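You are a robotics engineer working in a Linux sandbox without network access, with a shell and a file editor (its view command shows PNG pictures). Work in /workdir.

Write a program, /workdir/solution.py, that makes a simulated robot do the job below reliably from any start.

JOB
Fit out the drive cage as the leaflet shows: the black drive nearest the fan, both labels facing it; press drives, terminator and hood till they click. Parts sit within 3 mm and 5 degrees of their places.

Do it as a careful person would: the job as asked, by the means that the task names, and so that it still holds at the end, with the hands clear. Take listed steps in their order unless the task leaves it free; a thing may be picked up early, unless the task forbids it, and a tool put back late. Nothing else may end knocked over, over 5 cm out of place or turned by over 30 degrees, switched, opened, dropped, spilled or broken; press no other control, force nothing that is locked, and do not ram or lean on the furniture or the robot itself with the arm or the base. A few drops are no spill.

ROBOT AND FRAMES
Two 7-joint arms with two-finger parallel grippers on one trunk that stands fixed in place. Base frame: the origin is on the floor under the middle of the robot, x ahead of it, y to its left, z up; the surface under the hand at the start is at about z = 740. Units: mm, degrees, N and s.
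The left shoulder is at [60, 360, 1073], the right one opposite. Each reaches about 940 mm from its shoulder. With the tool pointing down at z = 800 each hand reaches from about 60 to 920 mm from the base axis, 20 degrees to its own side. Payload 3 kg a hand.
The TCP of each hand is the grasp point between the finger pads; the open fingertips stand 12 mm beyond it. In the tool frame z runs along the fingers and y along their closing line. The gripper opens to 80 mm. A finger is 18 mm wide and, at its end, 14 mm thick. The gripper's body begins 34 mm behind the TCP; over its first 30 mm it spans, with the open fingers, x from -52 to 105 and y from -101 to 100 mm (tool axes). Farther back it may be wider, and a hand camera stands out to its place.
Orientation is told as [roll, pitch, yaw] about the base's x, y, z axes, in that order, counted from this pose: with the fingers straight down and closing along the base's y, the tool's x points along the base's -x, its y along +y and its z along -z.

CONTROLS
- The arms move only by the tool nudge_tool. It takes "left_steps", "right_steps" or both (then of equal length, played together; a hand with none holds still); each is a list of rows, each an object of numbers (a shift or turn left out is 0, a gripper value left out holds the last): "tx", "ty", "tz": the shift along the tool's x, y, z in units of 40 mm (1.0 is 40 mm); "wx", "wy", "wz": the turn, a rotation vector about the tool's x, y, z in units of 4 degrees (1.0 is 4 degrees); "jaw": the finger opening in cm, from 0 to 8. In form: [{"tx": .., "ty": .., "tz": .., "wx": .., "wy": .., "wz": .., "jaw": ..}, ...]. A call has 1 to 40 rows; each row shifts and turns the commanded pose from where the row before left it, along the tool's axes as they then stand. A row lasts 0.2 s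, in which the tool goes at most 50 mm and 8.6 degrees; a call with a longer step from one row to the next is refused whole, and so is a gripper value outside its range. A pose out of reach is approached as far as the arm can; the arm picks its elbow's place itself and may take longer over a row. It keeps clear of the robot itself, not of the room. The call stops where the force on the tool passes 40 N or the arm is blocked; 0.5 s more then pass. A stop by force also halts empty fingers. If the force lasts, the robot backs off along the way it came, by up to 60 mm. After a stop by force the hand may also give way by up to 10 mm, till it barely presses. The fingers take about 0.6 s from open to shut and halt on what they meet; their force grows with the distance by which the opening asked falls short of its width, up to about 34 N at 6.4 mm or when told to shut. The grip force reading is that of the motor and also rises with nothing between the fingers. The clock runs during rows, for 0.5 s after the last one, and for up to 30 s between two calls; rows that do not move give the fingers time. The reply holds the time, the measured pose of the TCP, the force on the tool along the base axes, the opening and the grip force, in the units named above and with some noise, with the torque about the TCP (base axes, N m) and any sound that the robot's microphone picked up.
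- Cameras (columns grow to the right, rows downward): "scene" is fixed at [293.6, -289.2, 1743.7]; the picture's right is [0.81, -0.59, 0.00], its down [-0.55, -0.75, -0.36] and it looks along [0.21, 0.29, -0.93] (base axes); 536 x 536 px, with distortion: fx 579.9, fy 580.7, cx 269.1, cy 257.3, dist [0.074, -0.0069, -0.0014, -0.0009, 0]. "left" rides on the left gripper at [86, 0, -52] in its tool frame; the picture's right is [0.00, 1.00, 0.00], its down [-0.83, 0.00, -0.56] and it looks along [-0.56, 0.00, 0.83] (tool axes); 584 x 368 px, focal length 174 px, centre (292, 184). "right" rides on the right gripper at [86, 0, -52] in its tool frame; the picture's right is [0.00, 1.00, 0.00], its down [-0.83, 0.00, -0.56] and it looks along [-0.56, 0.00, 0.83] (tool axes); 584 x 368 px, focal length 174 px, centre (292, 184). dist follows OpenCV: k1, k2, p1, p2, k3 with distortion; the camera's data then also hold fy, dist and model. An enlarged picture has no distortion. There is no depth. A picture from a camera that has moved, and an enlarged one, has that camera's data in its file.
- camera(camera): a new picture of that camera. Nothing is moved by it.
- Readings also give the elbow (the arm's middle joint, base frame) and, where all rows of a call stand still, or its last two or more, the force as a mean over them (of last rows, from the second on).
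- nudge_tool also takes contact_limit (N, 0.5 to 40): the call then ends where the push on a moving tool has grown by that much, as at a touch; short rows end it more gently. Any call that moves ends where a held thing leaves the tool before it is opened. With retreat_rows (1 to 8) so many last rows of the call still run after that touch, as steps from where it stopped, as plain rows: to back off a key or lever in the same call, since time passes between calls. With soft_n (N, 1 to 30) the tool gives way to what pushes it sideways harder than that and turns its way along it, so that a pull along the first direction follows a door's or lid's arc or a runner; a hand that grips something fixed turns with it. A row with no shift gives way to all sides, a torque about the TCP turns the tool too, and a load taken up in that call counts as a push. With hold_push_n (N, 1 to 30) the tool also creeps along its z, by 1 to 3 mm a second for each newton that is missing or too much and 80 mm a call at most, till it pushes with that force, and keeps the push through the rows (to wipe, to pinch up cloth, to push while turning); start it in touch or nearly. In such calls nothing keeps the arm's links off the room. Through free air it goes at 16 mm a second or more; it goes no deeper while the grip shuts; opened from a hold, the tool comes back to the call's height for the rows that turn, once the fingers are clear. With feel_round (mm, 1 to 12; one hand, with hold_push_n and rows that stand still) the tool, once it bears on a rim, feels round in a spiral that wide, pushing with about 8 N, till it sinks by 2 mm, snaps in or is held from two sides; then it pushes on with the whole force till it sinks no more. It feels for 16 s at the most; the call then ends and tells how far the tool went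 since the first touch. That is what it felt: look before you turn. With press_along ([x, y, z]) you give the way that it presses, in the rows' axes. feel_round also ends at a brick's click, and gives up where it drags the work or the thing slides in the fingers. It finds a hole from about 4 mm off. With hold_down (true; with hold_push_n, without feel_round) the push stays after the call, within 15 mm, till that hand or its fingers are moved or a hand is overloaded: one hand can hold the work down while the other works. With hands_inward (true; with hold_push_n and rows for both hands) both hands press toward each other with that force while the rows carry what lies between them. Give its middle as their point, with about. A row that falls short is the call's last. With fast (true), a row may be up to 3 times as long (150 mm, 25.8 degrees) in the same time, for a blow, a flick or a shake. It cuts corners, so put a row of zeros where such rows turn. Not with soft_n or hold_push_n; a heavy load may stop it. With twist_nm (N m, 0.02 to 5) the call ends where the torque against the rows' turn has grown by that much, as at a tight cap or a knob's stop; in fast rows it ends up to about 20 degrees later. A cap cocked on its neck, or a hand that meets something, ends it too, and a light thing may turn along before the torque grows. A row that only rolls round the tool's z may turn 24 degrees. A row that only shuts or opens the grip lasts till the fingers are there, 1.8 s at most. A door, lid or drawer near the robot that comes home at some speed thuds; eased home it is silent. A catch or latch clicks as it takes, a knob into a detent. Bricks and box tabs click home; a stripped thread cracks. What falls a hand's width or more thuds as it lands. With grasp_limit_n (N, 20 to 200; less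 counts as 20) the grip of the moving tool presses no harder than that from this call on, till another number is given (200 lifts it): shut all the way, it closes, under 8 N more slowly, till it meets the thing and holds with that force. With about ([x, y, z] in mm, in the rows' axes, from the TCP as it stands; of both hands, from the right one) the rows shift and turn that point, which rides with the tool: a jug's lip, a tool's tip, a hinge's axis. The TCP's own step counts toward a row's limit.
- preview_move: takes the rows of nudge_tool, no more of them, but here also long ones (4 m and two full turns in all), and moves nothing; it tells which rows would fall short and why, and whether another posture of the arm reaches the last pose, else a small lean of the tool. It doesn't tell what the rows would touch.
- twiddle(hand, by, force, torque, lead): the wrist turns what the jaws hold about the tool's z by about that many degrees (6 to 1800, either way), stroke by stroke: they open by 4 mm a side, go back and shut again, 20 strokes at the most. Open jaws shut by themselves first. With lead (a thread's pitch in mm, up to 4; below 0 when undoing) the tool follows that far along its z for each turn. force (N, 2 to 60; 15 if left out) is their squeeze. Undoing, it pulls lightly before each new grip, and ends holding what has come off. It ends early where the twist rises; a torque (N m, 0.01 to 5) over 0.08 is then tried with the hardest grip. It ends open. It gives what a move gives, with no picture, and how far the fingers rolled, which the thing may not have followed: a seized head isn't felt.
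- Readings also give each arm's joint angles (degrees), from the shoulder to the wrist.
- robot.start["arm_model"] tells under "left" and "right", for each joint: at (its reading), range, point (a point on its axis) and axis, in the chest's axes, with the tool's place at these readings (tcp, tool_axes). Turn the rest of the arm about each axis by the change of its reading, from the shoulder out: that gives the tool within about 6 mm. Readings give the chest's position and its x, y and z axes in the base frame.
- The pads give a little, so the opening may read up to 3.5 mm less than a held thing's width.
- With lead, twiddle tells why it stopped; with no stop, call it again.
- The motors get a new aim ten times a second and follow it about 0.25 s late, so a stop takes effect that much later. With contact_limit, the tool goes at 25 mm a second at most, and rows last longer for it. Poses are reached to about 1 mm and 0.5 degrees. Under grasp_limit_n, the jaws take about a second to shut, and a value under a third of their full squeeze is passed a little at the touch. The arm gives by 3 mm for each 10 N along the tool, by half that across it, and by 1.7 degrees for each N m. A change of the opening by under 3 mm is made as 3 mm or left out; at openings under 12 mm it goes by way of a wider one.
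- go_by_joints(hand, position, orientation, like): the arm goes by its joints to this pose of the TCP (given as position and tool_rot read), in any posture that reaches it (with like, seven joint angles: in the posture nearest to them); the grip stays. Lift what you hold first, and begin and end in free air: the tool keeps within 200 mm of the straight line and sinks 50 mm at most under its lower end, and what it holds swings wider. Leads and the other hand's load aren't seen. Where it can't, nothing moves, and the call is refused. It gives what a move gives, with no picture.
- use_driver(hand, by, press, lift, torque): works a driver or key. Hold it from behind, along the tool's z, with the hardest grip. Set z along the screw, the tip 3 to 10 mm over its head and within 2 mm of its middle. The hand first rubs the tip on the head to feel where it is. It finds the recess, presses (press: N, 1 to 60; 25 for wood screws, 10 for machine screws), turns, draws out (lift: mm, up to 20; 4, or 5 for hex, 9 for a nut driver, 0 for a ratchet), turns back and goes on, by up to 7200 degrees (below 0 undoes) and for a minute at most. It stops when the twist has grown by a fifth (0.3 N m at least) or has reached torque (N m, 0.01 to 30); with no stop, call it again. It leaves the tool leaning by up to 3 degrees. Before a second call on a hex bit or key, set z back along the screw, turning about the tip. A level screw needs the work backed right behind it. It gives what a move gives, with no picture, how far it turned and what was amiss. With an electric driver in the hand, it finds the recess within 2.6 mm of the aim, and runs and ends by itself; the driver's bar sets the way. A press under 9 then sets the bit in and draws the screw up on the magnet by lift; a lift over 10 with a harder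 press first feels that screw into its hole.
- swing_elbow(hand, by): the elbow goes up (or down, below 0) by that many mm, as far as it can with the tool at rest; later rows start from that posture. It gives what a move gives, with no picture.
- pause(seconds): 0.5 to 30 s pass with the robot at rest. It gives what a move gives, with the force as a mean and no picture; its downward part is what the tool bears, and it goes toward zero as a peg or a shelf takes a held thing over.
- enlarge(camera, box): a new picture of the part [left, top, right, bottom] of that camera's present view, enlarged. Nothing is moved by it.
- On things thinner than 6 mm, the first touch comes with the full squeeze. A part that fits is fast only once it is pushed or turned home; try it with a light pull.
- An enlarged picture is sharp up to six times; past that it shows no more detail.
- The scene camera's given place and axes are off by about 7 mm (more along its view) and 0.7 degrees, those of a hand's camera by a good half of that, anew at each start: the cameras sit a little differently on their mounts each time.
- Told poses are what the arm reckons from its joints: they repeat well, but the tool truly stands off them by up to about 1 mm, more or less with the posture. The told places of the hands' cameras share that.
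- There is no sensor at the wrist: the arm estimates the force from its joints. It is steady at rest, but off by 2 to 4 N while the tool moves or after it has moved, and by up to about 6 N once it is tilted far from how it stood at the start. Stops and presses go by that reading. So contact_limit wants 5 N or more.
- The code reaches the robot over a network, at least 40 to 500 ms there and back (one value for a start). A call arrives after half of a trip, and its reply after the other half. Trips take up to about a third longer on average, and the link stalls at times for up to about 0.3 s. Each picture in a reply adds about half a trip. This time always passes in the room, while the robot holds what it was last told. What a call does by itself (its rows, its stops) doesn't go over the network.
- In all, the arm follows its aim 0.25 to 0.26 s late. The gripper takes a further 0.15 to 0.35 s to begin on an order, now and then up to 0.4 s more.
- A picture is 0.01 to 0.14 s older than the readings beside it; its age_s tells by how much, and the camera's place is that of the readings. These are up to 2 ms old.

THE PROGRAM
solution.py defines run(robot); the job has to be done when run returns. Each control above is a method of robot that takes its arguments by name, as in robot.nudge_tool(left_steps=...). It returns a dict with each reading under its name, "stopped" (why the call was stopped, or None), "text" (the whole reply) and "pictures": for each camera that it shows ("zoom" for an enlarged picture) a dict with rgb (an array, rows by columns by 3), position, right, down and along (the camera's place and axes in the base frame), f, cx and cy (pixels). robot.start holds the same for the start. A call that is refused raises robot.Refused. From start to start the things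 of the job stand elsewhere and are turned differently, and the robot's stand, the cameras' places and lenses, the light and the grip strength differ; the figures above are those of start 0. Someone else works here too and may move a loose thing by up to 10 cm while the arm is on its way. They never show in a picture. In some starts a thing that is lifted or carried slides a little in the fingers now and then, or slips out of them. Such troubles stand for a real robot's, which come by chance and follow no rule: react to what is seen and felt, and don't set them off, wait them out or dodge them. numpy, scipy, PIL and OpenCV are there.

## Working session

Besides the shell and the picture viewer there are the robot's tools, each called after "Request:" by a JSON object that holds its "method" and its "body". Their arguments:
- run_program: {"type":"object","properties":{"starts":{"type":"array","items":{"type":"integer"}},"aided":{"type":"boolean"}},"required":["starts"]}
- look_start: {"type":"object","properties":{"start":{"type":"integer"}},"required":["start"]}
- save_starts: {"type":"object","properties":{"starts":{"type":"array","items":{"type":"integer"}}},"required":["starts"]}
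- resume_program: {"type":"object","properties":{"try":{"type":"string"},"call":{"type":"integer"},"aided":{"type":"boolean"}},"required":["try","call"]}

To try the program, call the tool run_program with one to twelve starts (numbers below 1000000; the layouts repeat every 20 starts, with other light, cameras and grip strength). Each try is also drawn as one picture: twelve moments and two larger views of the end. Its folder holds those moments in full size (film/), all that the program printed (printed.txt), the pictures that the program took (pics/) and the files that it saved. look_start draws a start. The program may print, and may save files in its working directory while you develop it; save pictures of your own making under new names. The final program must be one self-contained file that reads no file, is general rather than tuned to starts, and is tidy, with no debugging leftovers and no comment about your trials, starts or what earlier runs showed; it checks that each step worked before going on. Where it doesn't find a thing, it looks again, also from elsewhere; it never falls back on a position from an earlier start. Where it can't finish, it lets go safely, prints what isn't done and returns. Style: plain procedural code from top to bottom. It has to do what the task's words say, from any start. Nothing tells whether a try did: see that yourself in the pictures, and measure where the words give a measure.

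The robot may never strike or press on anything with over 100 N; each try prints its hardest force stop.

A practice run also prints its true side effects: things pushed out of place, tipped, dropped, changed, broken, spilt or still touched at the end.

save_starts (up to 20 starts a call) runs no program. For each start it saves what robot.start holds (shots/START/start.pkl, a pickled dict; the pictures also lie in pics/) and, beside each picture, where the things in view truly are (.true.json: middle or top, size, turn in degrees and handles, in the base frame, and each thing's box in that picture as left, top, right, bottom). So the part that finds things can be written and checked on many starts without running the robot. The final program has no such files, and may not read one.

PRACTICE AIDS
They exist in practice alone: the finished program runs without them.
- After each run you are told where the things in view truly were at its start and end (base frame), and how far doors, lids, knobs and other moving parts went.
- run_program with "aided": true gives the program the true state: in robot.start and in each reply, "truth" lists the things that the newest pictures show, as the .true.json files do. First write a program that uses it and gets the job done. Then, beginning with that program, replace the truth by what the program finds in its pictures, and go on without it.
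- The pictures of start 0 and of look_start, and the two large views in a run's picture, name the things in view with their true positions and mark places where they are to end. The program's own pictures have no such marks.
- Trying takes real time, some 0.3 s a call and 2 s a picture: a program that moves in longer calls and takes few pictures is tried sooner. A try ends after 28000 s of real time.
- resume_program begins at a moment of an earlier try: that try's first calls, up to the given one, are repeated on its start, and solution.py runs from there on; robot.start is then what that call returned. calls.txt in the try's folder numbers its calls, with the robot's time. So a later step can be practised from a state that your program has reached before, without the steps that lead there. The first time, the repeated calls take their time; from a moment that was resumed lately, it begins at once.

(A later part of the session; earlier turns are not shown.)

View /workdir/v/m.png

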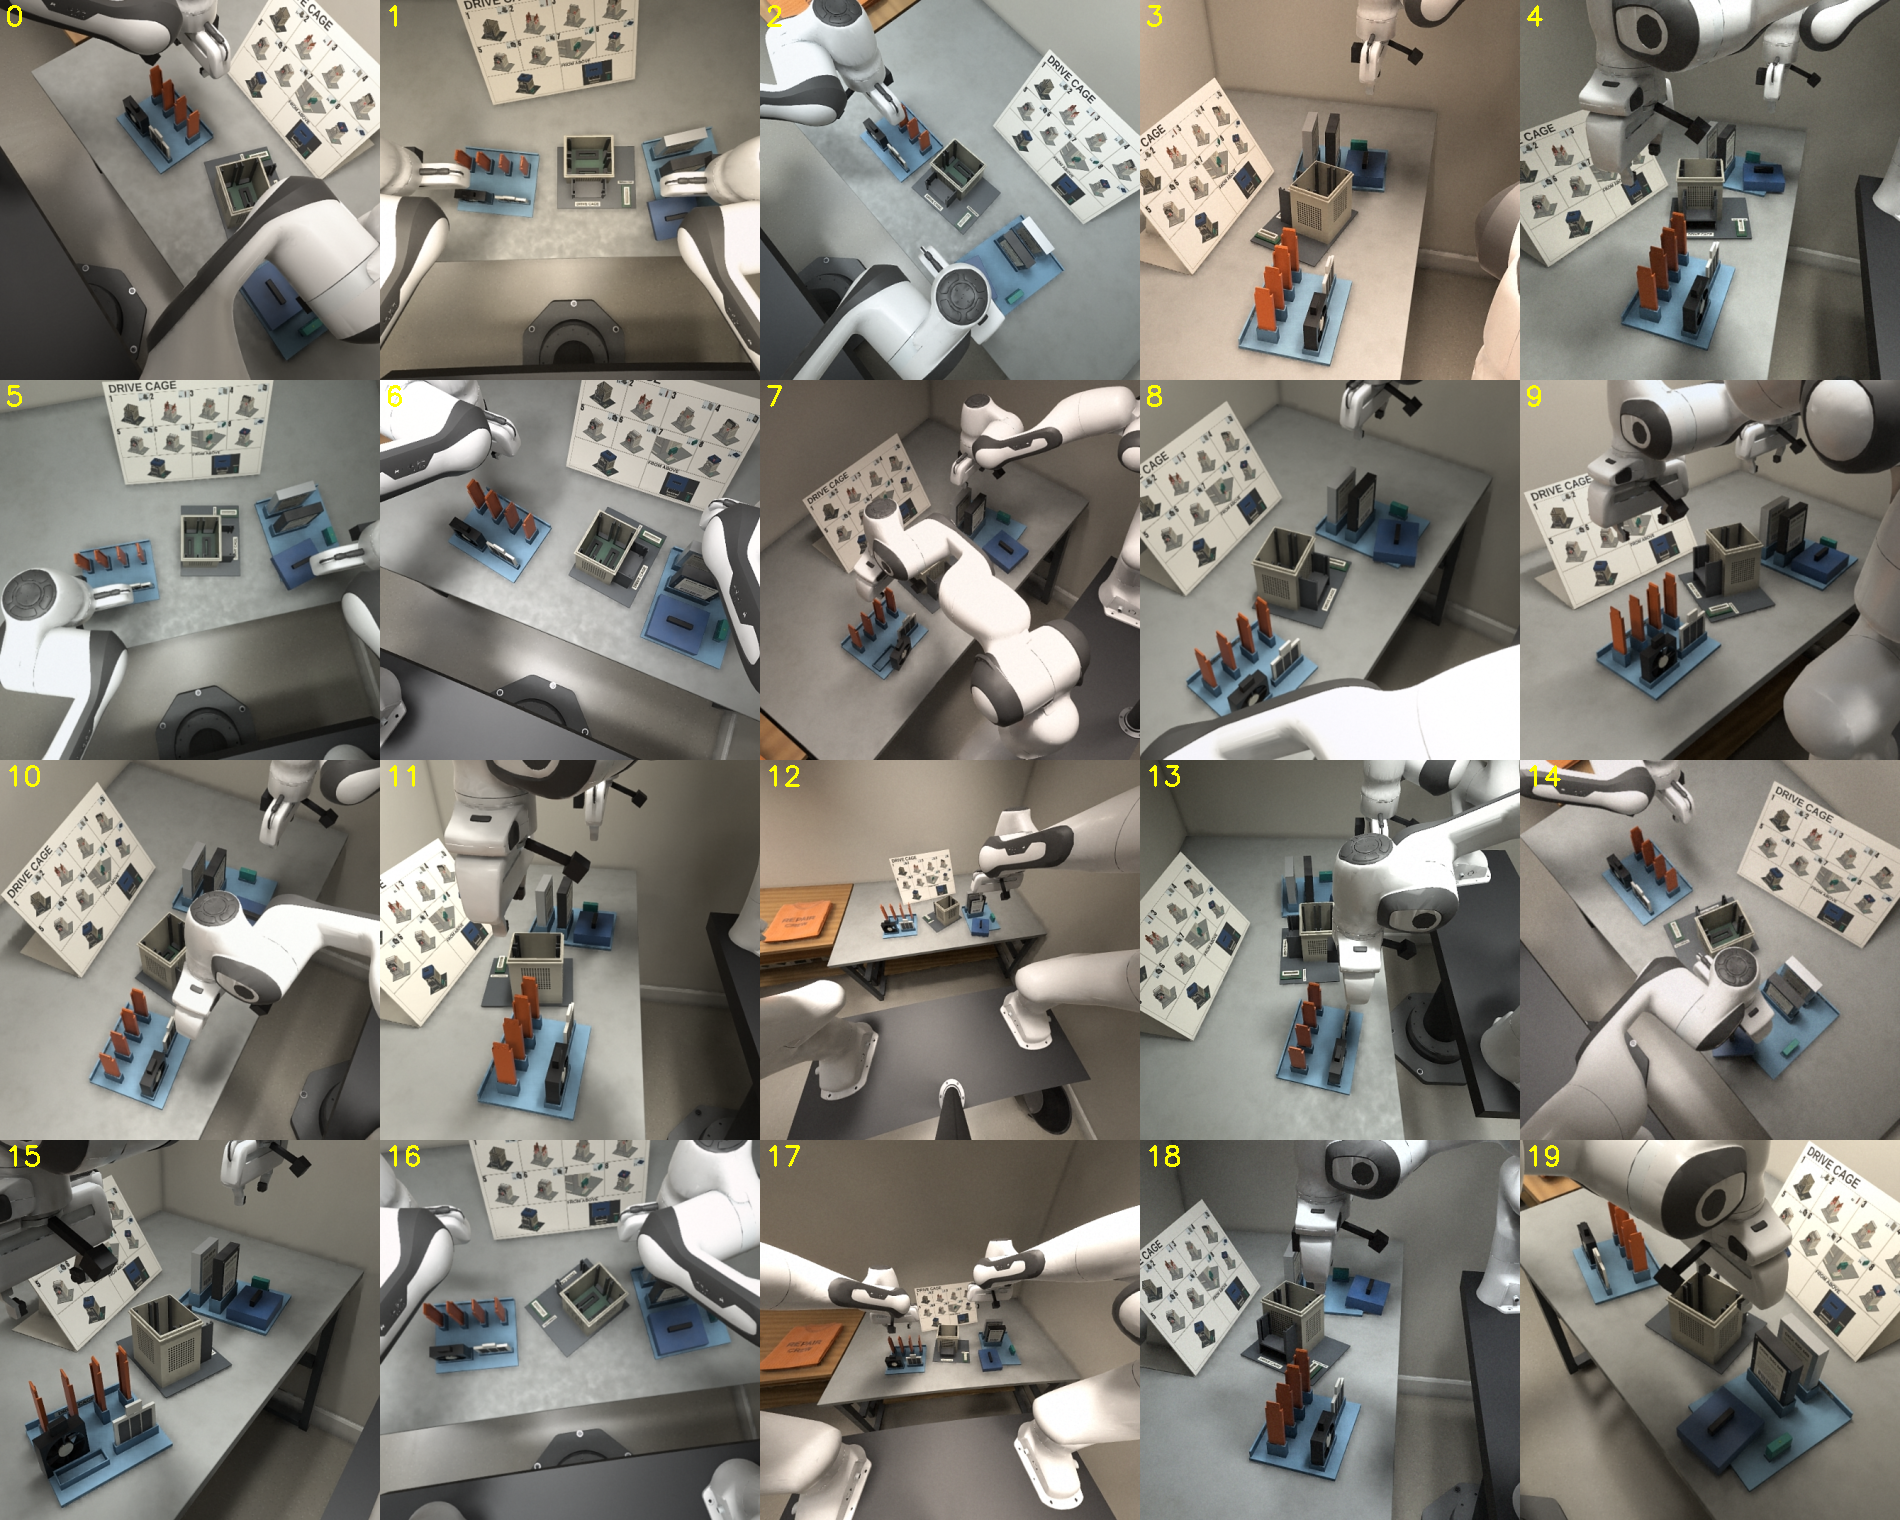

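```bash
cd /workdir; cat > dev.py <<'E'
import numpy as np, cv2, pickle
from scipy.spatial.transform import Rotation as Rot
R0=np.diag([-1.,1,-1])
S={}
def rot(rpy): return Rot.from_euler('xyz',rpy,degrees=True).as_matrix()@R0
def rpy(R): return Rot.from_matrix(R@R0.T).as_euler('xyz',degrees=True)
def Rz(a): return Rot.from_euler('z',a,degrees=True).as_matrix()
def init(robot):
    S['robot']=robot; S['r']=robot.start; S['log']=[]
def keep(r):
    S['r']={**S['r'],**r}; return r
def pose(h): return np.array(S['r'][h+'_position'],float), rot(S['r'][h+'_tool_rot'])
def rows_to(p0,Ra,p1,Rb,step=45,turn=8):
    rv=Rot.from_matrix(Ra.T@Rb).as_rotvec(degrees=True)
    n=int(max(1,np.ceil(np.linalg.norm(p1-p0)/step),np.ceil(np.linalg.norm(rv)/turn)))
    rows=[];R=Ra
    for i in range(n):
        t=R.T@(p1-p0)/n/40; w=rv/n/4
        rows.append(dict(tx=t[0],ty=t[1],tz=t[2],wx=w[0],wy=w[1],wz=w[2]))
        R=R@Rot.from_rotvec(rv/n,degrees=True).as_matrix()
    return [{k:float(v) for k,v in r.items()} for r in rows]
def nudge(h,rows,**kw):
    return keep(S['robot'].nudge_tool(**{h+'_steps':rows},**kw))
def move(h,p,R=None,jaw=None,step=45,turn=8,**kw):
    p0,Ra=pose(h)
    if R is None: R=Ra
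    rows=rows_to(p0,Ra,np.array(p,float),R,step,turn)
    if jaw is not None: rows[0]['jaw']=jaw/10
    for i in range(0,len(rows),40):
        r=nudge(h,rows[i:i+40],**kw)
        if r['stopped']: print('STOP',r['stopped']);break
    return r
def jaw(h,w,**kw): return nudge(h,[dict(jaw=w/10)],**kw)
def show(h,tag=''):
    r=S['r'];print(tag,h,r['time'],r[h+'_position'],r[h+'_tool_rot'],'F',r[h+'_force'],'M',r[h+'_moment'],'w',r[h+'_width'],r[h+'_gripper_force'],r['stopped'])
def campose(h):
    p,R=pose(h)
    C=p+R@np.array([86,0,-52.]); a=np.radians(34.3)
    Rc=R@np.array([[0,1,0],[-np.cos(a),0,-np.sin(a)],[-np.sin(a),0,np.cos(a)]]).T
    return C,Rc
def zoom_at(h,P,z,tag=''):
    C,Rc=campose(h); q=Rc.T@(np.array(P)-C); u,v=292+173.6*q[0]/q[2],184+173.6*q[1]/q[2]
    w,hh=584/z/2,368/z/2
    u=np.clip(u,w,584-w);v=np.clip(v,hh,368-hh)
    r=keep(S['robot'].enlarge(camera=h,box=[float(u-w),float(v-hh),float(u+w),float(v+hh)]))
    pic=dict(r['pictures']['zoom']);pic['tag']=tag;pic['hand']=h;pic['tcp']=pose(h);pic['truth']=r.get('truth')
    S['log'].append(pic);return pic
def look_from(h,C,target,up=(0,0,1),flip=False):
    """put the camera at C looking at target"""
    C=np.array(C,float);a=np.array(target,float)-C;a/=np.linalg.norm(a)
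    d=np.array(up,float);d=d-a*(a@d);d/=np.linalg.norm(d)
    rt=np.cross(d,a)
    Rc=np.array([rt,d,a]).T; b=np.radians(34.3)
    M=np.array([[0,1,0],[-np.cos(b),0,-np.sin(b)],[-np.sin(b),0,np.cos(b)]]).T
    R=Rc@M.T
    return move(h,C-R@np.array([86,0,-52.]),R)
def save(name): pickle.dump(S['log'],open(name,'wb'))
E
cat > solution.py <<'E'
import sys; sys.path.insert(0,'/workdir')
from dev import *
def run(robot):
    init(robot)
    # leaflet
    r=move('left',[700,40,1080],rot([0,-25,0])); print(r['text'], r['pictures'].keys())
    L=np.array([898,25,873.]); Rl=Rz(-92)
    for v in (70,-10,-90):
      for u in (-150,-50,50,150):
        P=L+Rl@np.array([u,v*0.55,v*0.83])
        zoom_at('left',P,5,'leaflet')
    save('leaf.pkl')
E
```

```text
(no output)
```

Request:
{"method": "run_program", "body": {"starts": [0], "aided": true}}

```text
start 0: the program ran to its end; ended at 11 s after 13 calls; force stops 0; side effects: none; picture: runs/003_start0/film.png
truly, at the start (base frame, mm): drive cage middle [627.0, -92.0, 812.0], turned 69.0 degrees; guide rail middle [594.0, 268.0, 823.0], turned 91.0 degrees; guide rail middle [595.0, 216.0, 823.0], turned 91.0 degrees; guide rail middle [596.0, 164.0, 823.0], turned -89.0 degrees; guide rail middle [597.0, 112.0, 823.0], turned -89.0 degrees; fan cassette middle [507.0, 240.0, 801.0], turned -89.0 degrees; dust filter middle [509.0, 136.0, 801.0], turned -89.0 degrees; silver disk drive middle [657.0, -335.0, 828.0], turned -93.0 degrees; black disk drive middle [598.0, -331.0, 828.0], turned -93.0 degrees; terminator middle [528.0, -429.0, 771.0], turned -93.0 degrees; cage hood middle [508.0, -326.0, 777.0], turned -93.0 degrees; rail holder middle [558.0, 189.0, 762.0], turned -89.0 degrees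; drive holder middle [572.0, -360.0, 765.0], turned -93.0 degrees; drive cage leaflet middle [898.0, 25.0, 873.0], turned -92.0 degrees
truly, at the end (base frame, mm): drive cage middle [627.0, -92.0, 812.0], turned 69.0 degrees; guide rail middle [594.0, 268.0, 823.0], turned 91.0 degrees; guide rail middle [595.0, 216.0, 823.0], turned 91.0 degrees; guide rail middle [596.0, 164.0, 823.0], turned -89.0 degrees; guide rail middle [597.0, 112.0, 823.0], turned -89.0 degrees; fan cassette middle [507.0, 240.0, 801.0], turned -89.0 degrees; dust filter middle [509.0, 136.0, 801.0], turned -89.0 degrees; silver disk drive middle [657.0, -335.0, 828.0], turned -93.0 degrees; black disk drive middle [598.0, -331.0, 828.0], turned -93.0 degrees; terminator middle [528.0, -429.0, 771.0], turned -93.0 degrees; cage hood middle [508.0, -326.0, 777.0], turned -93.0 degrees; drive cage leaflet middle [898.0, 25.0, 873.0], turned -92.0 degrees; drive holder middle [572.0, -360.0, 765.0], turned -93.0 degrees; rail holder middle [558.0, 189.0, 762.0], turned -89.0 degrees
time: 2.4
left_position: [700.4, 41.4, 1079.3]
left_tool_rot: [0.0, -25.2, 0.0]
left_force: [0.8, -1.0, 0.5]
left_moment: [0.19, 0.01, 0.13]
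left_width: 80.1
left_gripper_force: 0.0
left_joint angles: [25.2, 18.7, 3.3, 99.4, -19.5, 41.0, 40.6]
left_elbow: [220.0, 279.0, 1346.1]
right_position: [544.0, -348.6, 1112.7]
right_tool_rot: [0.0, 0.0, 0.0]
right_force: [-0.6, -0.5, 0.1]
right_moment: [0.1, -0.01, -0.05]
right_width: 80.1
right_gripper_force: 0.0
right_joint angles: [2.1, -12.6, -0.7, 126.4, -0.2, 66.2, 1.4]
right_elbow: [72.0, -361.1, 1398.9]
left joints allow a turn about the tool's z of: [260.0, -80.0]
chest position: [0.1, 0.1, 1073.0]
chest axes: [[1.0, 0.0, 0.0], [0.0, 1.0, 0.0], [0.0, 0.0, 1.0]] dict_keys([])
```

```bash
cd /workdir; ls runs/003_start0 runs/003_start0/pics; ls; cat > t.py <<'E'
import pickle,cv2,numpy as np,glob
L=pickle.load(open(glob.glob('runs/003_start0/**/leaf.pkl',recursive=True)[0] if glob.glob('runs/003_start0/**/leaf.pkl',recursive=True) else 'leaf.pkl','rb'))
ims=[cv2.rotate(p['rgb'][:,:,::-1].copy(),cv2.ROTATE_180) for p in L]
cv2.imwrite('v/m.png',np.vstack([np.hstack(ims[i*4:i*4+4]) for i in range(3)]))
E
python3 t.py
```

```text
runs/003_start0:
calls.txt
film
film.png
leaf.pkl
pics
printed.txt
solution.py

runs/003_start0/pics:
000_left.json
000_left.png
000_right.json
000_right.png
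000_scene.json
000_scene.png
002_zoom.json
002_zoom.png
003_zoom.json
003_zoom.png
004_zoom.json
004_zoom.png
005_zoom.json
005_zoom.png
007_zoom.json
007_zoom.png
008_zoom.json
008_zoom.png
009_zoom.json
009_zoom.png
010_zoom.json
010_zoom.png
011_zoom.json
011_zoom.png
012_zoom.json
012_zoom.png
013_zoom.json
013_zoom.png
014_zoom.json
014_zoom.png
__pycache__
dev.py
pics
runs
shots
solution.py
start0
t.py
v
```

View /workdir/v/m.png

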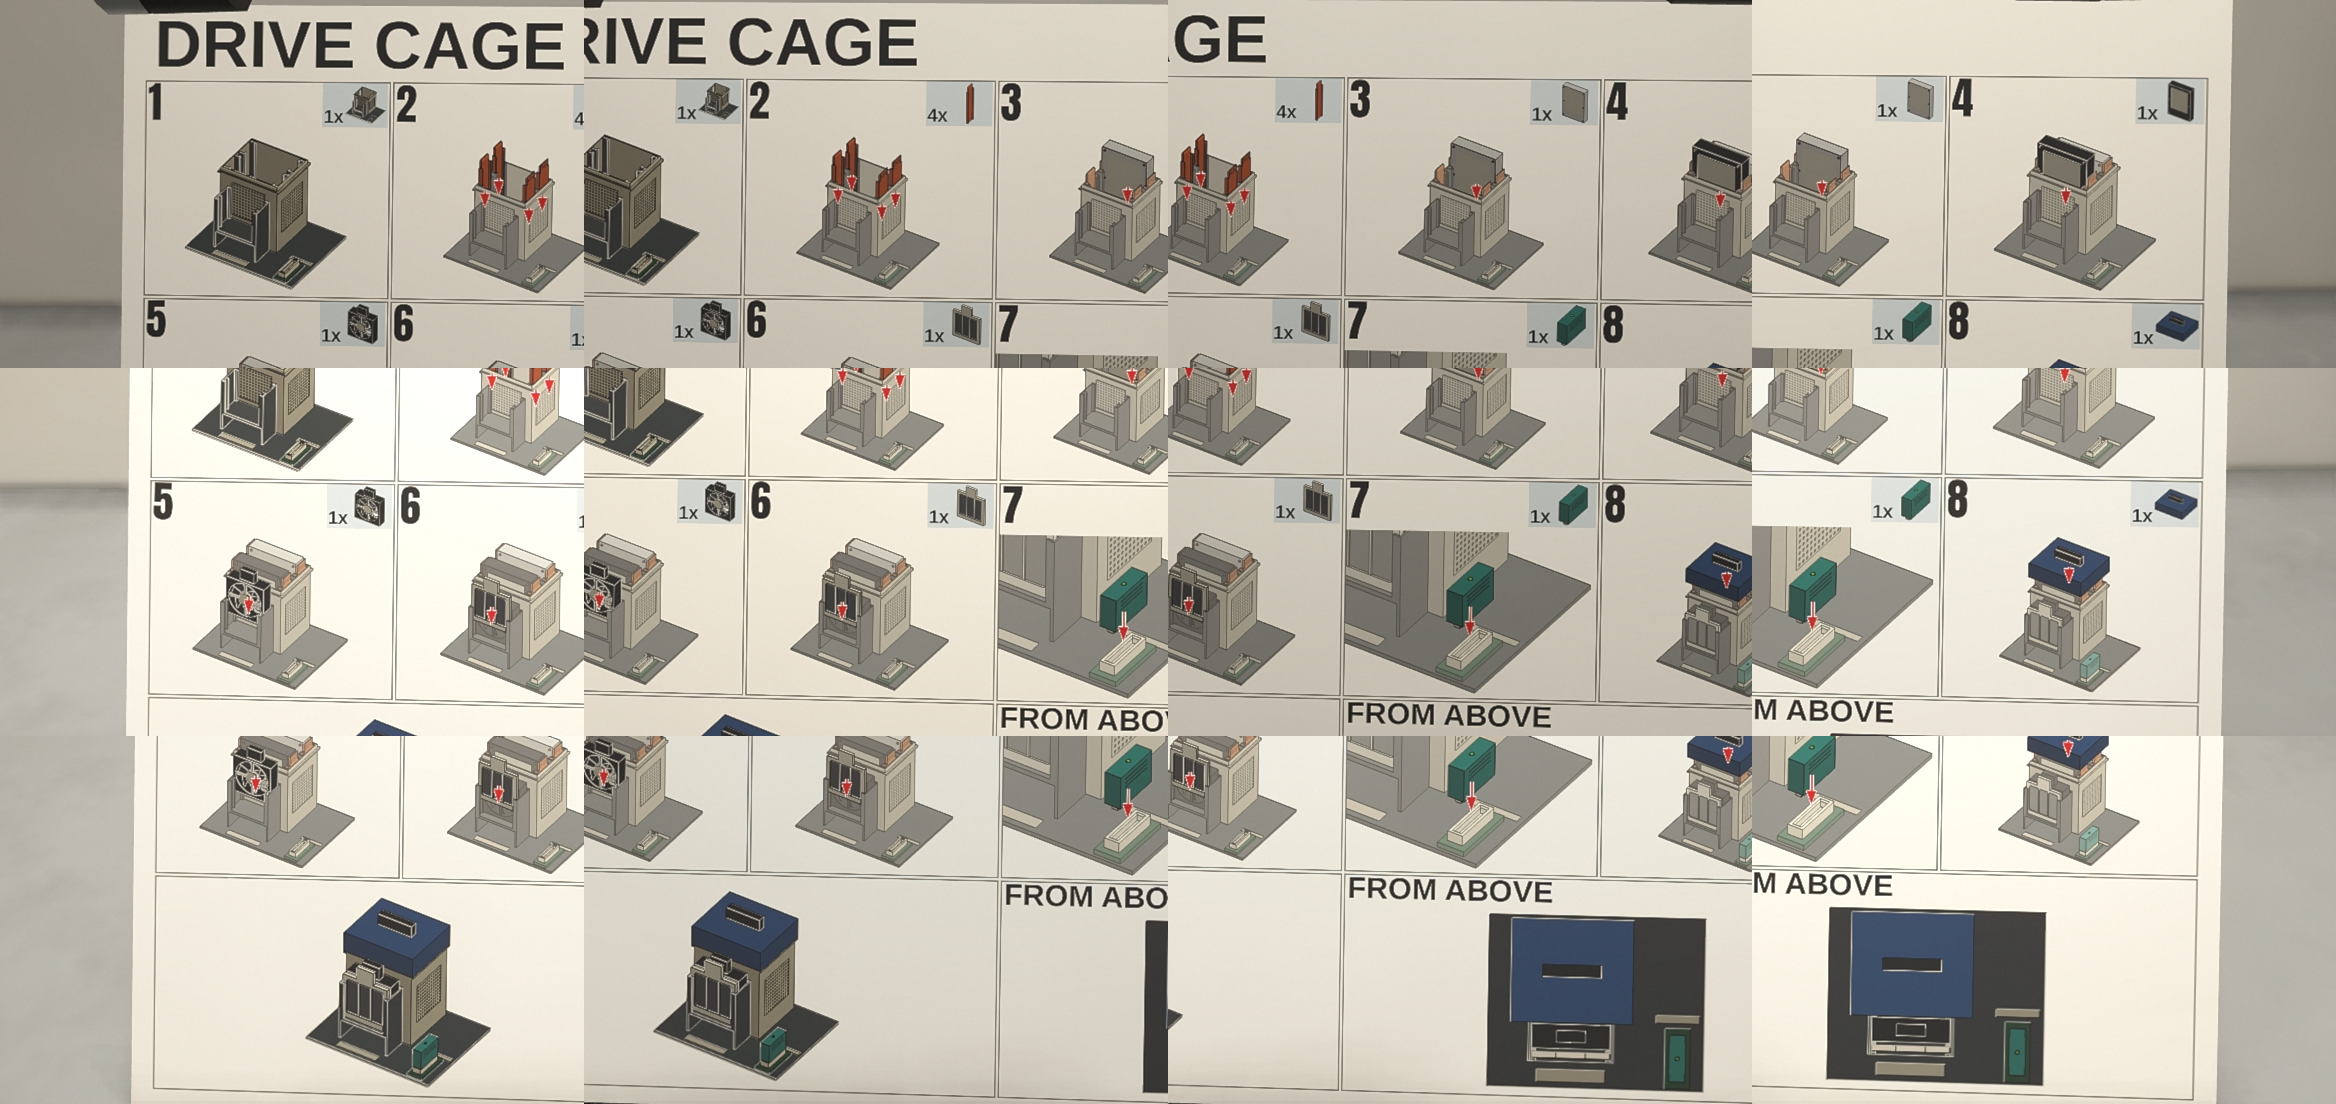

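```bash
cd /workdir; cat >> dev.py <<'E'
def view(h,P,dist,az,el,z,tag='',yaw=None,tilt=0):
    """camera at distance dist from P, looking along azimuth az, el degrees off vertical; the tool tilts by tilt"""
    P=np.array(P,float)
    d=Rz(az)@np.array([np.sin(np.radians(el)),0,-np.cos(np.radians(el))])
    R=Rz(az if yaw is None else yaw)@rot([0,-tilt,0])
    r=move(h,P-dist*d-R@np.array([86,0,-52.]),R)
    nudge(h,[{}]*1+[{'tx':0}])
    if z: return zoom_at(h,P,z,tag)
def things(name): return [t for t in S['robot'].start['truth'] if t['name']==name]
E
sed -i "s/nudge(h,\[{}\]\*1+\[{'tx':0}\])/nudge(h,[{'tx':0.0}])/" dev.py
cat > solution.py <<'E'
import sys; sys.path.insert(0,'/workdir')
from dev import *
def run(robot):
    init(robot)
    move('right',[500,-400,1100])
    c=np.array([674,-81,812.]); Rc=Rz(-91)
    def C(x,y,z): return np.array([674,-81,0])+Rc@np.array([x,y,0])+[0,0,z]
    h='left'
    view(h,C(-30,35,885),170,0,0,3,'cage top'); show(h)
    zoom_at(h,C(-80,35,885),6,'cage top l');zoom_at(h,C(20,35,885),6,'cage top r')
    view(h,C(-30,-40,850),200,0,0,4,'fan slot top'); show(h)
    view(h,C(80,-50,760),290,0,0,6,'term top'); show(h)
    view(h,C(0,0,812),300,0,35,2.2,'front'); show(h)
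    zoom_at(h,C(-30,-40,830),4.5,'front fan');zoom_at(h,C(80,-50,760),6,'front term')
    view(h,C(0,0,812),300,-60,35,2.2,'front left'); show(h)
    zoom_at(h,C(-30,-40,830),4.5,'fl fan');zoom_at(h,C(10,35,870),4.5,'fl rim')
    view(h,C(0,0,812),300,-120,35,2.2,'back left'); show(h)
    zoom_at(h,C(10,35,870),4.5,'bl rim')
    move(h,[600,150,1100],rot([0,0,0]))
    def H(x,y,z): return np.array([667,194,0])+Rz(-97)@np.array([x,y,0])+[0,0,z]
    view(h,H(0,0,812),280,0,0,2.5,'rh top'); show(h)
    view(h,H(26,38,896),150,0,0,6,'rail top'); show(h)
    view(h,H(0,0,812),300,0,45,2.2,'rh front'); show(h)
    zoom_at(h,H(-52,-50,810),5,'fan front');zoom_at(h,H(52,-50,810),5,'filter front')
    view(h,H(0,0,812),300,-70,45,2.2,'rh left'); show(h)
    zoom_at(h,H(-78,38,870),6,'rail side');zoom_at(h,H(-52,-50,810),5,'fan side')
    view(h,H(0,0,812),300,50,45,2.2,'rh right'); show(h)
    zoom_at(h,H(78,38,870),6,'rail side');zoom_at(h,H(52,-50,810),5,'filter side')
    move(h,[500,400,1100],rot([0,0,0]))
    h='right'
    def D(x,y,z): return np.array([665,-336,0])+Rz(-79)@np.array([x,y,0])+[0,0,z]
    view(h,D(0,0,812),300,0,0,2.0,'dh top'); show(h)
    view(h,D(0,0,812),320,0,45,2.0,'dh front'); show(h)
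    zoom_at(h,[640,-415,771],6,'term front');zoom_at(h,[557,-288,775],3,'hood front');zoom_at(h,[683,-302,848],3.5,'drive front')
    view(h,D(0,0,812),320,80,45,2.0,'dh right'); show(h)
    zoom_at(h,[640,-415,771],6,'term side');zoom_at(h,[557,-288,775],4,'hood side');zoom_at(h,[710,-296,848],3.5,'drive side')
    view(h,D(0,0,812),320,130,45,2.0,'dh back'); show(h)
    zoom_at(h,[640,-415,771],6,'term side');zoom_at(h,[710,-296,848],3.5,'drive back')
    keep(robot.camera(camera='right'))
    save('views.pkl')
E
```

```text
(no output)
```

Request:
{"method": "run_program", "body": {"starts": [1], "aided": true}}

```text
start 1: the program ran to its end; ended at 53 s after 70 calls; force stops 0; side effects: none; picture: runs/004_start1/film.png
truly, at the start (base frame, mm): drive cage middle [674.0, -81.0, 812.0], turned -91.0 degrees; guide rail middle [714.0, 266.0, 823.0], turned 83.0 degrees; guide rail middle [708.0, 215.0, 823.0], turned 83.0 degrees; guide rail middle [701.0, 163.0, 823.0], turned -97.0 degrees; guide rail middle [695.0, 112.0, 823.0], turned -97.0 degrees; fan cassette middle [623.0, 251.0, 801.0], turned -97.0 degrees; dust filter middle [611.0, 148.0, 801.0], turned -97.0 degrees; silver disk drive middle [742.0, -290.0, 828.0], turned -79.0 degrees; black disk drive middle [683.0, -302.0, 828.0], turned -79.0 degrees; terminator middle [640.0, -415.0, 771.0], turned -79.0 degrees; cage hood middle [557.0, -288.0, 775.0], turned -79.0 degrees; drive holder middle [665.0, -336.0, 765.0], turned -79.0 degrees; rail holder middle [667.0, 194.0, 762.0], turned -97.0 degrees
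truly, at the end (base frame, mm): drive cage middle [674.0, -81.0, 812.0], turned -91.0 degrees; guide rail middle [714.0, 266.0, 823.0], turned 83.0 degrees; guide rail middle [708.0, 215.0, 823.0], turned 83.0 degrees; guide rail middle [701.0, 163.0, 823.0], turned -97.0 degrees; guide rail middle [695.0, 112.0, 823.0], turned -97.0 degrees; fan cassette middle [623.0, 251.0, 801.0], turned -97.0 degrees; dust filter middle [611.0, 148.0, 801.0], turned -97.0 degrees; silver disk drive middle [742.0, -290.0, 828.0], turned -79.0 degrees; black disk drive middle [683.0, -302.0, 828.0], turned -79.0 degrees; terminator middle [640.0, -415.0, 771.0], turned -79.0 degrees; cage hood middle [557.0, -288.0, 775.0], turned -79.0 degrees; drive holder middle [665.0, -336.0, 765.0], turned -79.0 degrees; rail holder middle [667.0, 194.0, 762.0], turned -97.0 degrees
 left 4.7 [764.8, -0.2, 1014.0] [0.0, 0.0, 0.1] F [-0.6, 0.2, -0.1] M [-0.04, -0.17, -0.08] w 79.9 0.2 None
 left 7.1 [720.3, -49.5, 997.5] [0.0, 0.1, 0.1] F [0.4, 1.1, 1.5] M [-0.15, 0.11, -0.1] w 79.9 0.0 None
 left 9.1 [714.2, -91.6, 997.8] [0.0, 0.0, 0.1] F [0.5, 0.8, 1.8] M [-0.07, -0.07, -0.08] w 79.9 0.0 None
 left 11.8 [588.5, -80.4, 1005.6] [-0.1, -0.1, -0.4] F [0.1, -0.2, 1.9] M [-0.02, 0.0, -0.02] w 79.9 0.1 None
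 left 15.0 [630.4, -6.3, 1005.7] [0.0, -0.1, -59.8] F [-0.4, 0.5, 1.1] M [0.0, -0.1, -0.03] w 79.9 0.1 None
 left 18.2 [717.0, -6.4, 1005.4] [-0.3, 0.1, -120.0] F [-0.2, 0.7, 0.5] M [-0.05, -0.03, -0.11] w 79.9 0.0 None
 left 24.2 [752.4, 193.7, 1039.5] [-0.1, 0.0, -0.1] F [-0.2, 1.0, 1.0] M [-0.13, -0.09, -0.01] w 79.9 0.1 None
 left 26.0 [787.4, 163.4, 993.1] [-0.1, 0.0, -0.1] F [-1.1, 0.5, 1.7] M [-0.02, -0.29, -0.11] w 79.9 0.1 None
 left 30.1 [541.2, 195.1, 973.4] [0.3, 0.1, -0.1] F [0.1, 0.4, 0.7] M [0.02, -0.04, -0.04] w 79.9 0.0 None
 left 33.5 [623.8, 312.0, 971.9] [-0.1, 0.1, -70.1] F [-1.1, -0.1, 0.2] M [0.01, -0.24, -0.04] w 79.9 0.0 None
 left 38.4 [585.9, 97.5, 971.4] [-0.2, 0.1, 50.2] F [0.4, 0.4, 0.2] M [-0.16, 0.0, -0.07] w 79.9 0.2 None
 right 43.3 [750.8, -335.9, 1060.9] [0.0, 0.0, 0.1] F [0.1, 0.4, 1.3] M [0.04, -0.09, 0.05] w 79.9 0.0 None
 right 45.9 [524.9, -335.4, 986.7] [0.0, 0.0, 0.1] F [0.4, 0.5, -0.2] M [0.12, -0.04, -0.08] w 79.9 0.2 None
 right 49.6 [639.7, -475.1, 986.6] [-0.1, -0.2, 79.6] F [-0.9, 0.9, -0.2] M [-0.13, -0.11, 0.07] w 79.9 0.1 None
 right 52.6 [755.1, -442.7, 986.2] [0.4, 0.2, 129.9] F [-0.2, 0.9, -0.8] M [-0.08, -0.12, 0.02] w 79.9 0.1 None
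```

```bash
cd /workdir; cat > mont.py <<'E'
import pickle,cv2,numpy as np,sys
def mont(ims,cols,out='v/m.png',sc=1):
    ims=list(ims)
    while len(ims)%cols: ims.append(np.zeros_like(ims[0]))
    m=np.vstack([np.hstack(ims[i:i+cols]) for i in range(0,len(ims),cols)])
    if sc!=1: m=cv2.resize(m,None,fx=sc,fy=sc,interpolation=cv2.INTER_AREA if sc<1 else cv2.INTER_CUBIC)
    cv2.imwrite(out,m)
def gam(im,g=0.7): return (255*(im/255.)**g).astype(np.uint8)
if __name__=='__main__':
    L=pickle.load(open(sys.argv[1],'rb')); idx=eval(sys.argv[2]); cols=int(sys.argv[3]); sc=float(sys.argv[4]) if len(sys.argv)>4 else 1
    ims=[]
    for i in idx:
        im=gam(cv2.rotate(L[i]['rgb'][:,:,::-1].copy(),cv2.ROTATE_180)); cv2.putText(im,f"{i} {L[i].get('tag','')}",(5,18),0,0.55,(0,255,255),1); ims.append(im)
    mont(ims,cols,sc=sc)
E
python3 mont.py runs/004_start1/views.pkl 'range(0,12)' 3
```

```text
(no output)
```

View /workdir/v/m.png

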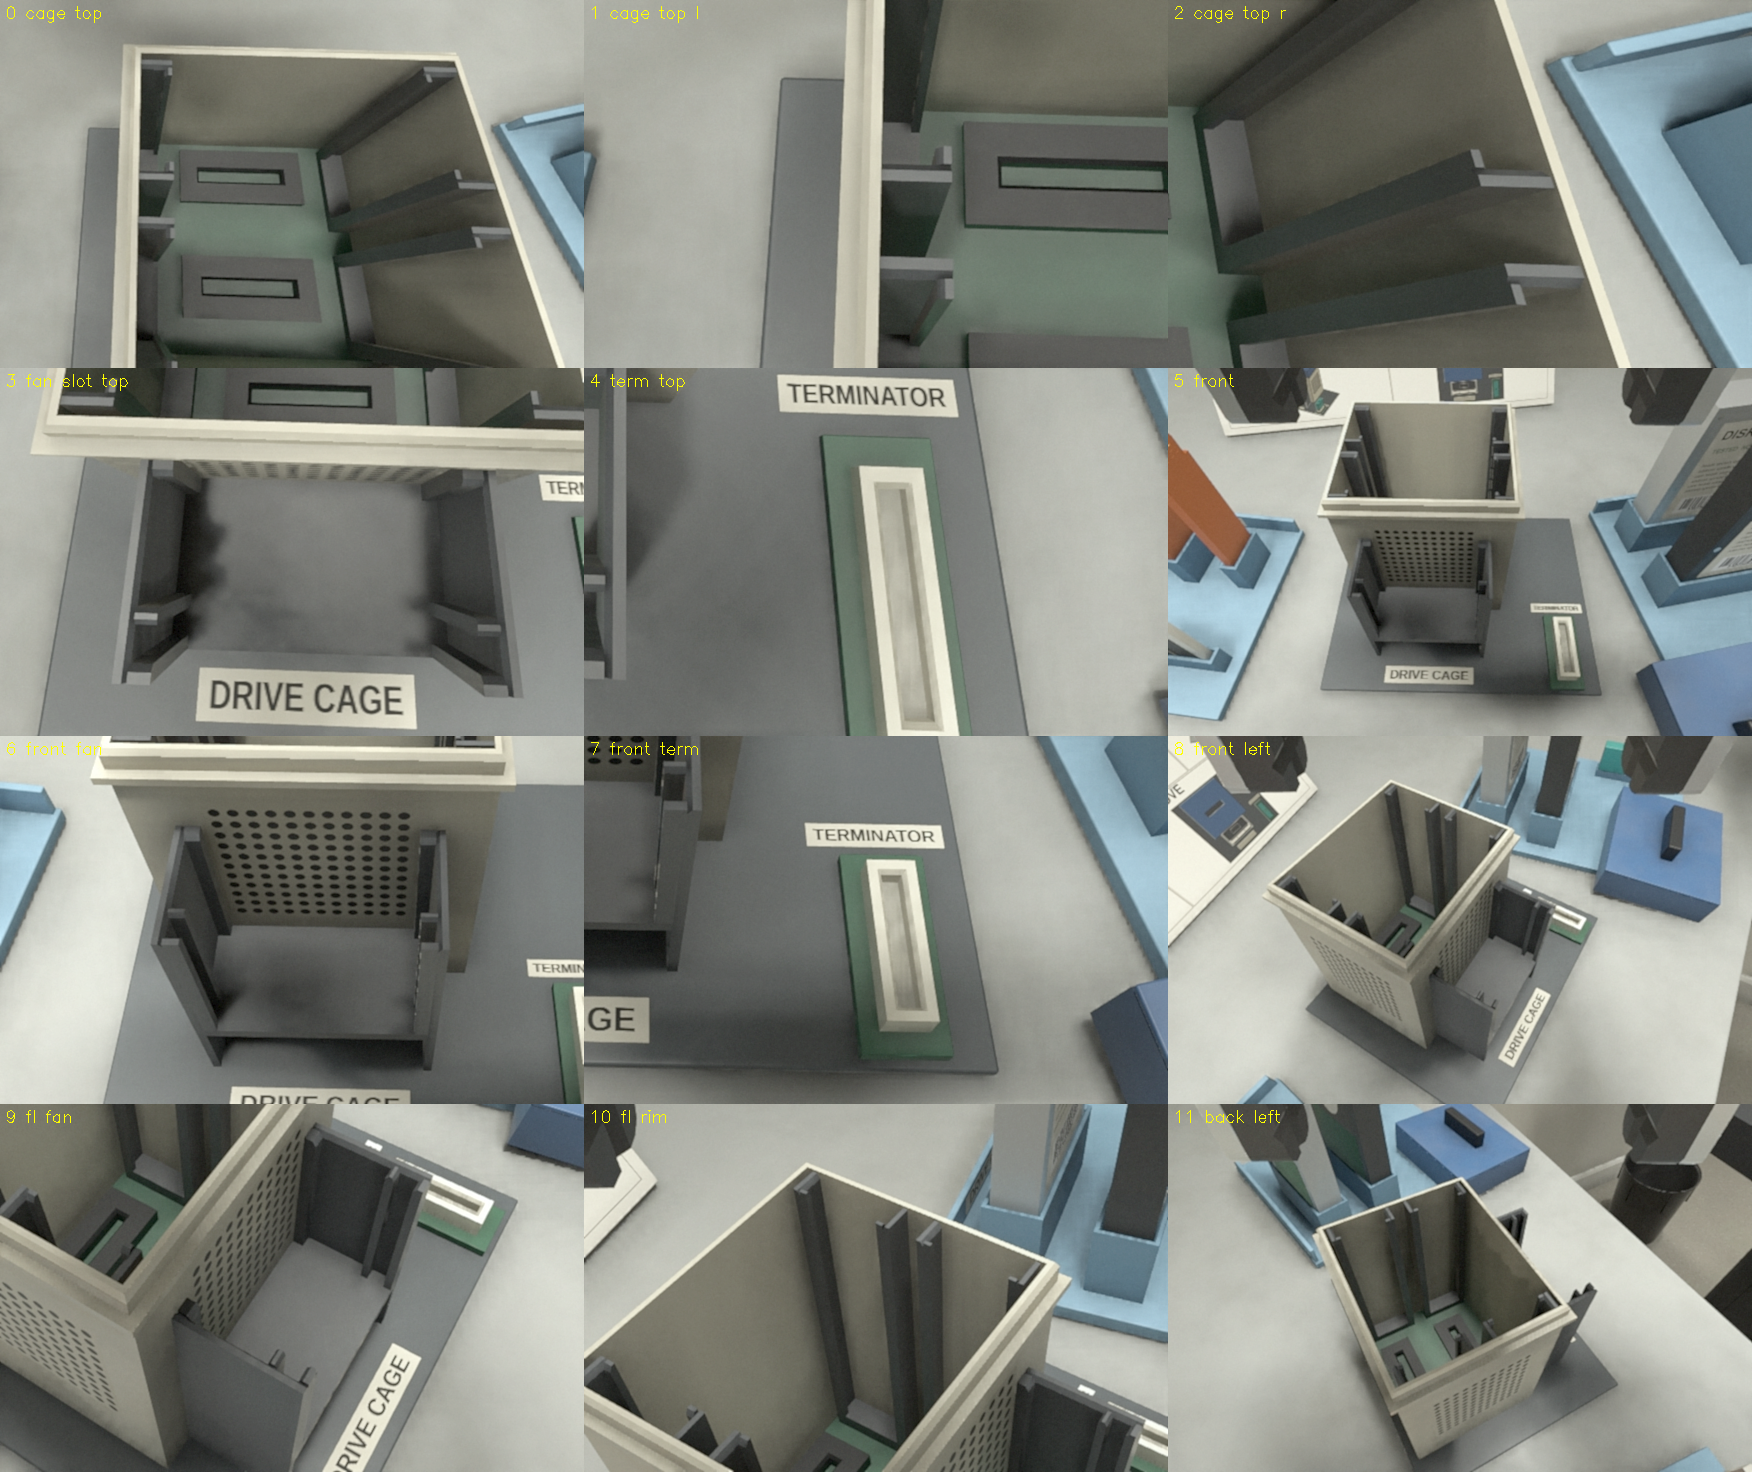

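```bash
cd /workdir; python3 mont.py runs/004_start1/views.pkl 'range(13,24)' 3; cp v/m.png v/m1.png;  python3 mont.py runs/004_start1/views.pkl 'range(24,36)' 3
```

```text
(no output)
```

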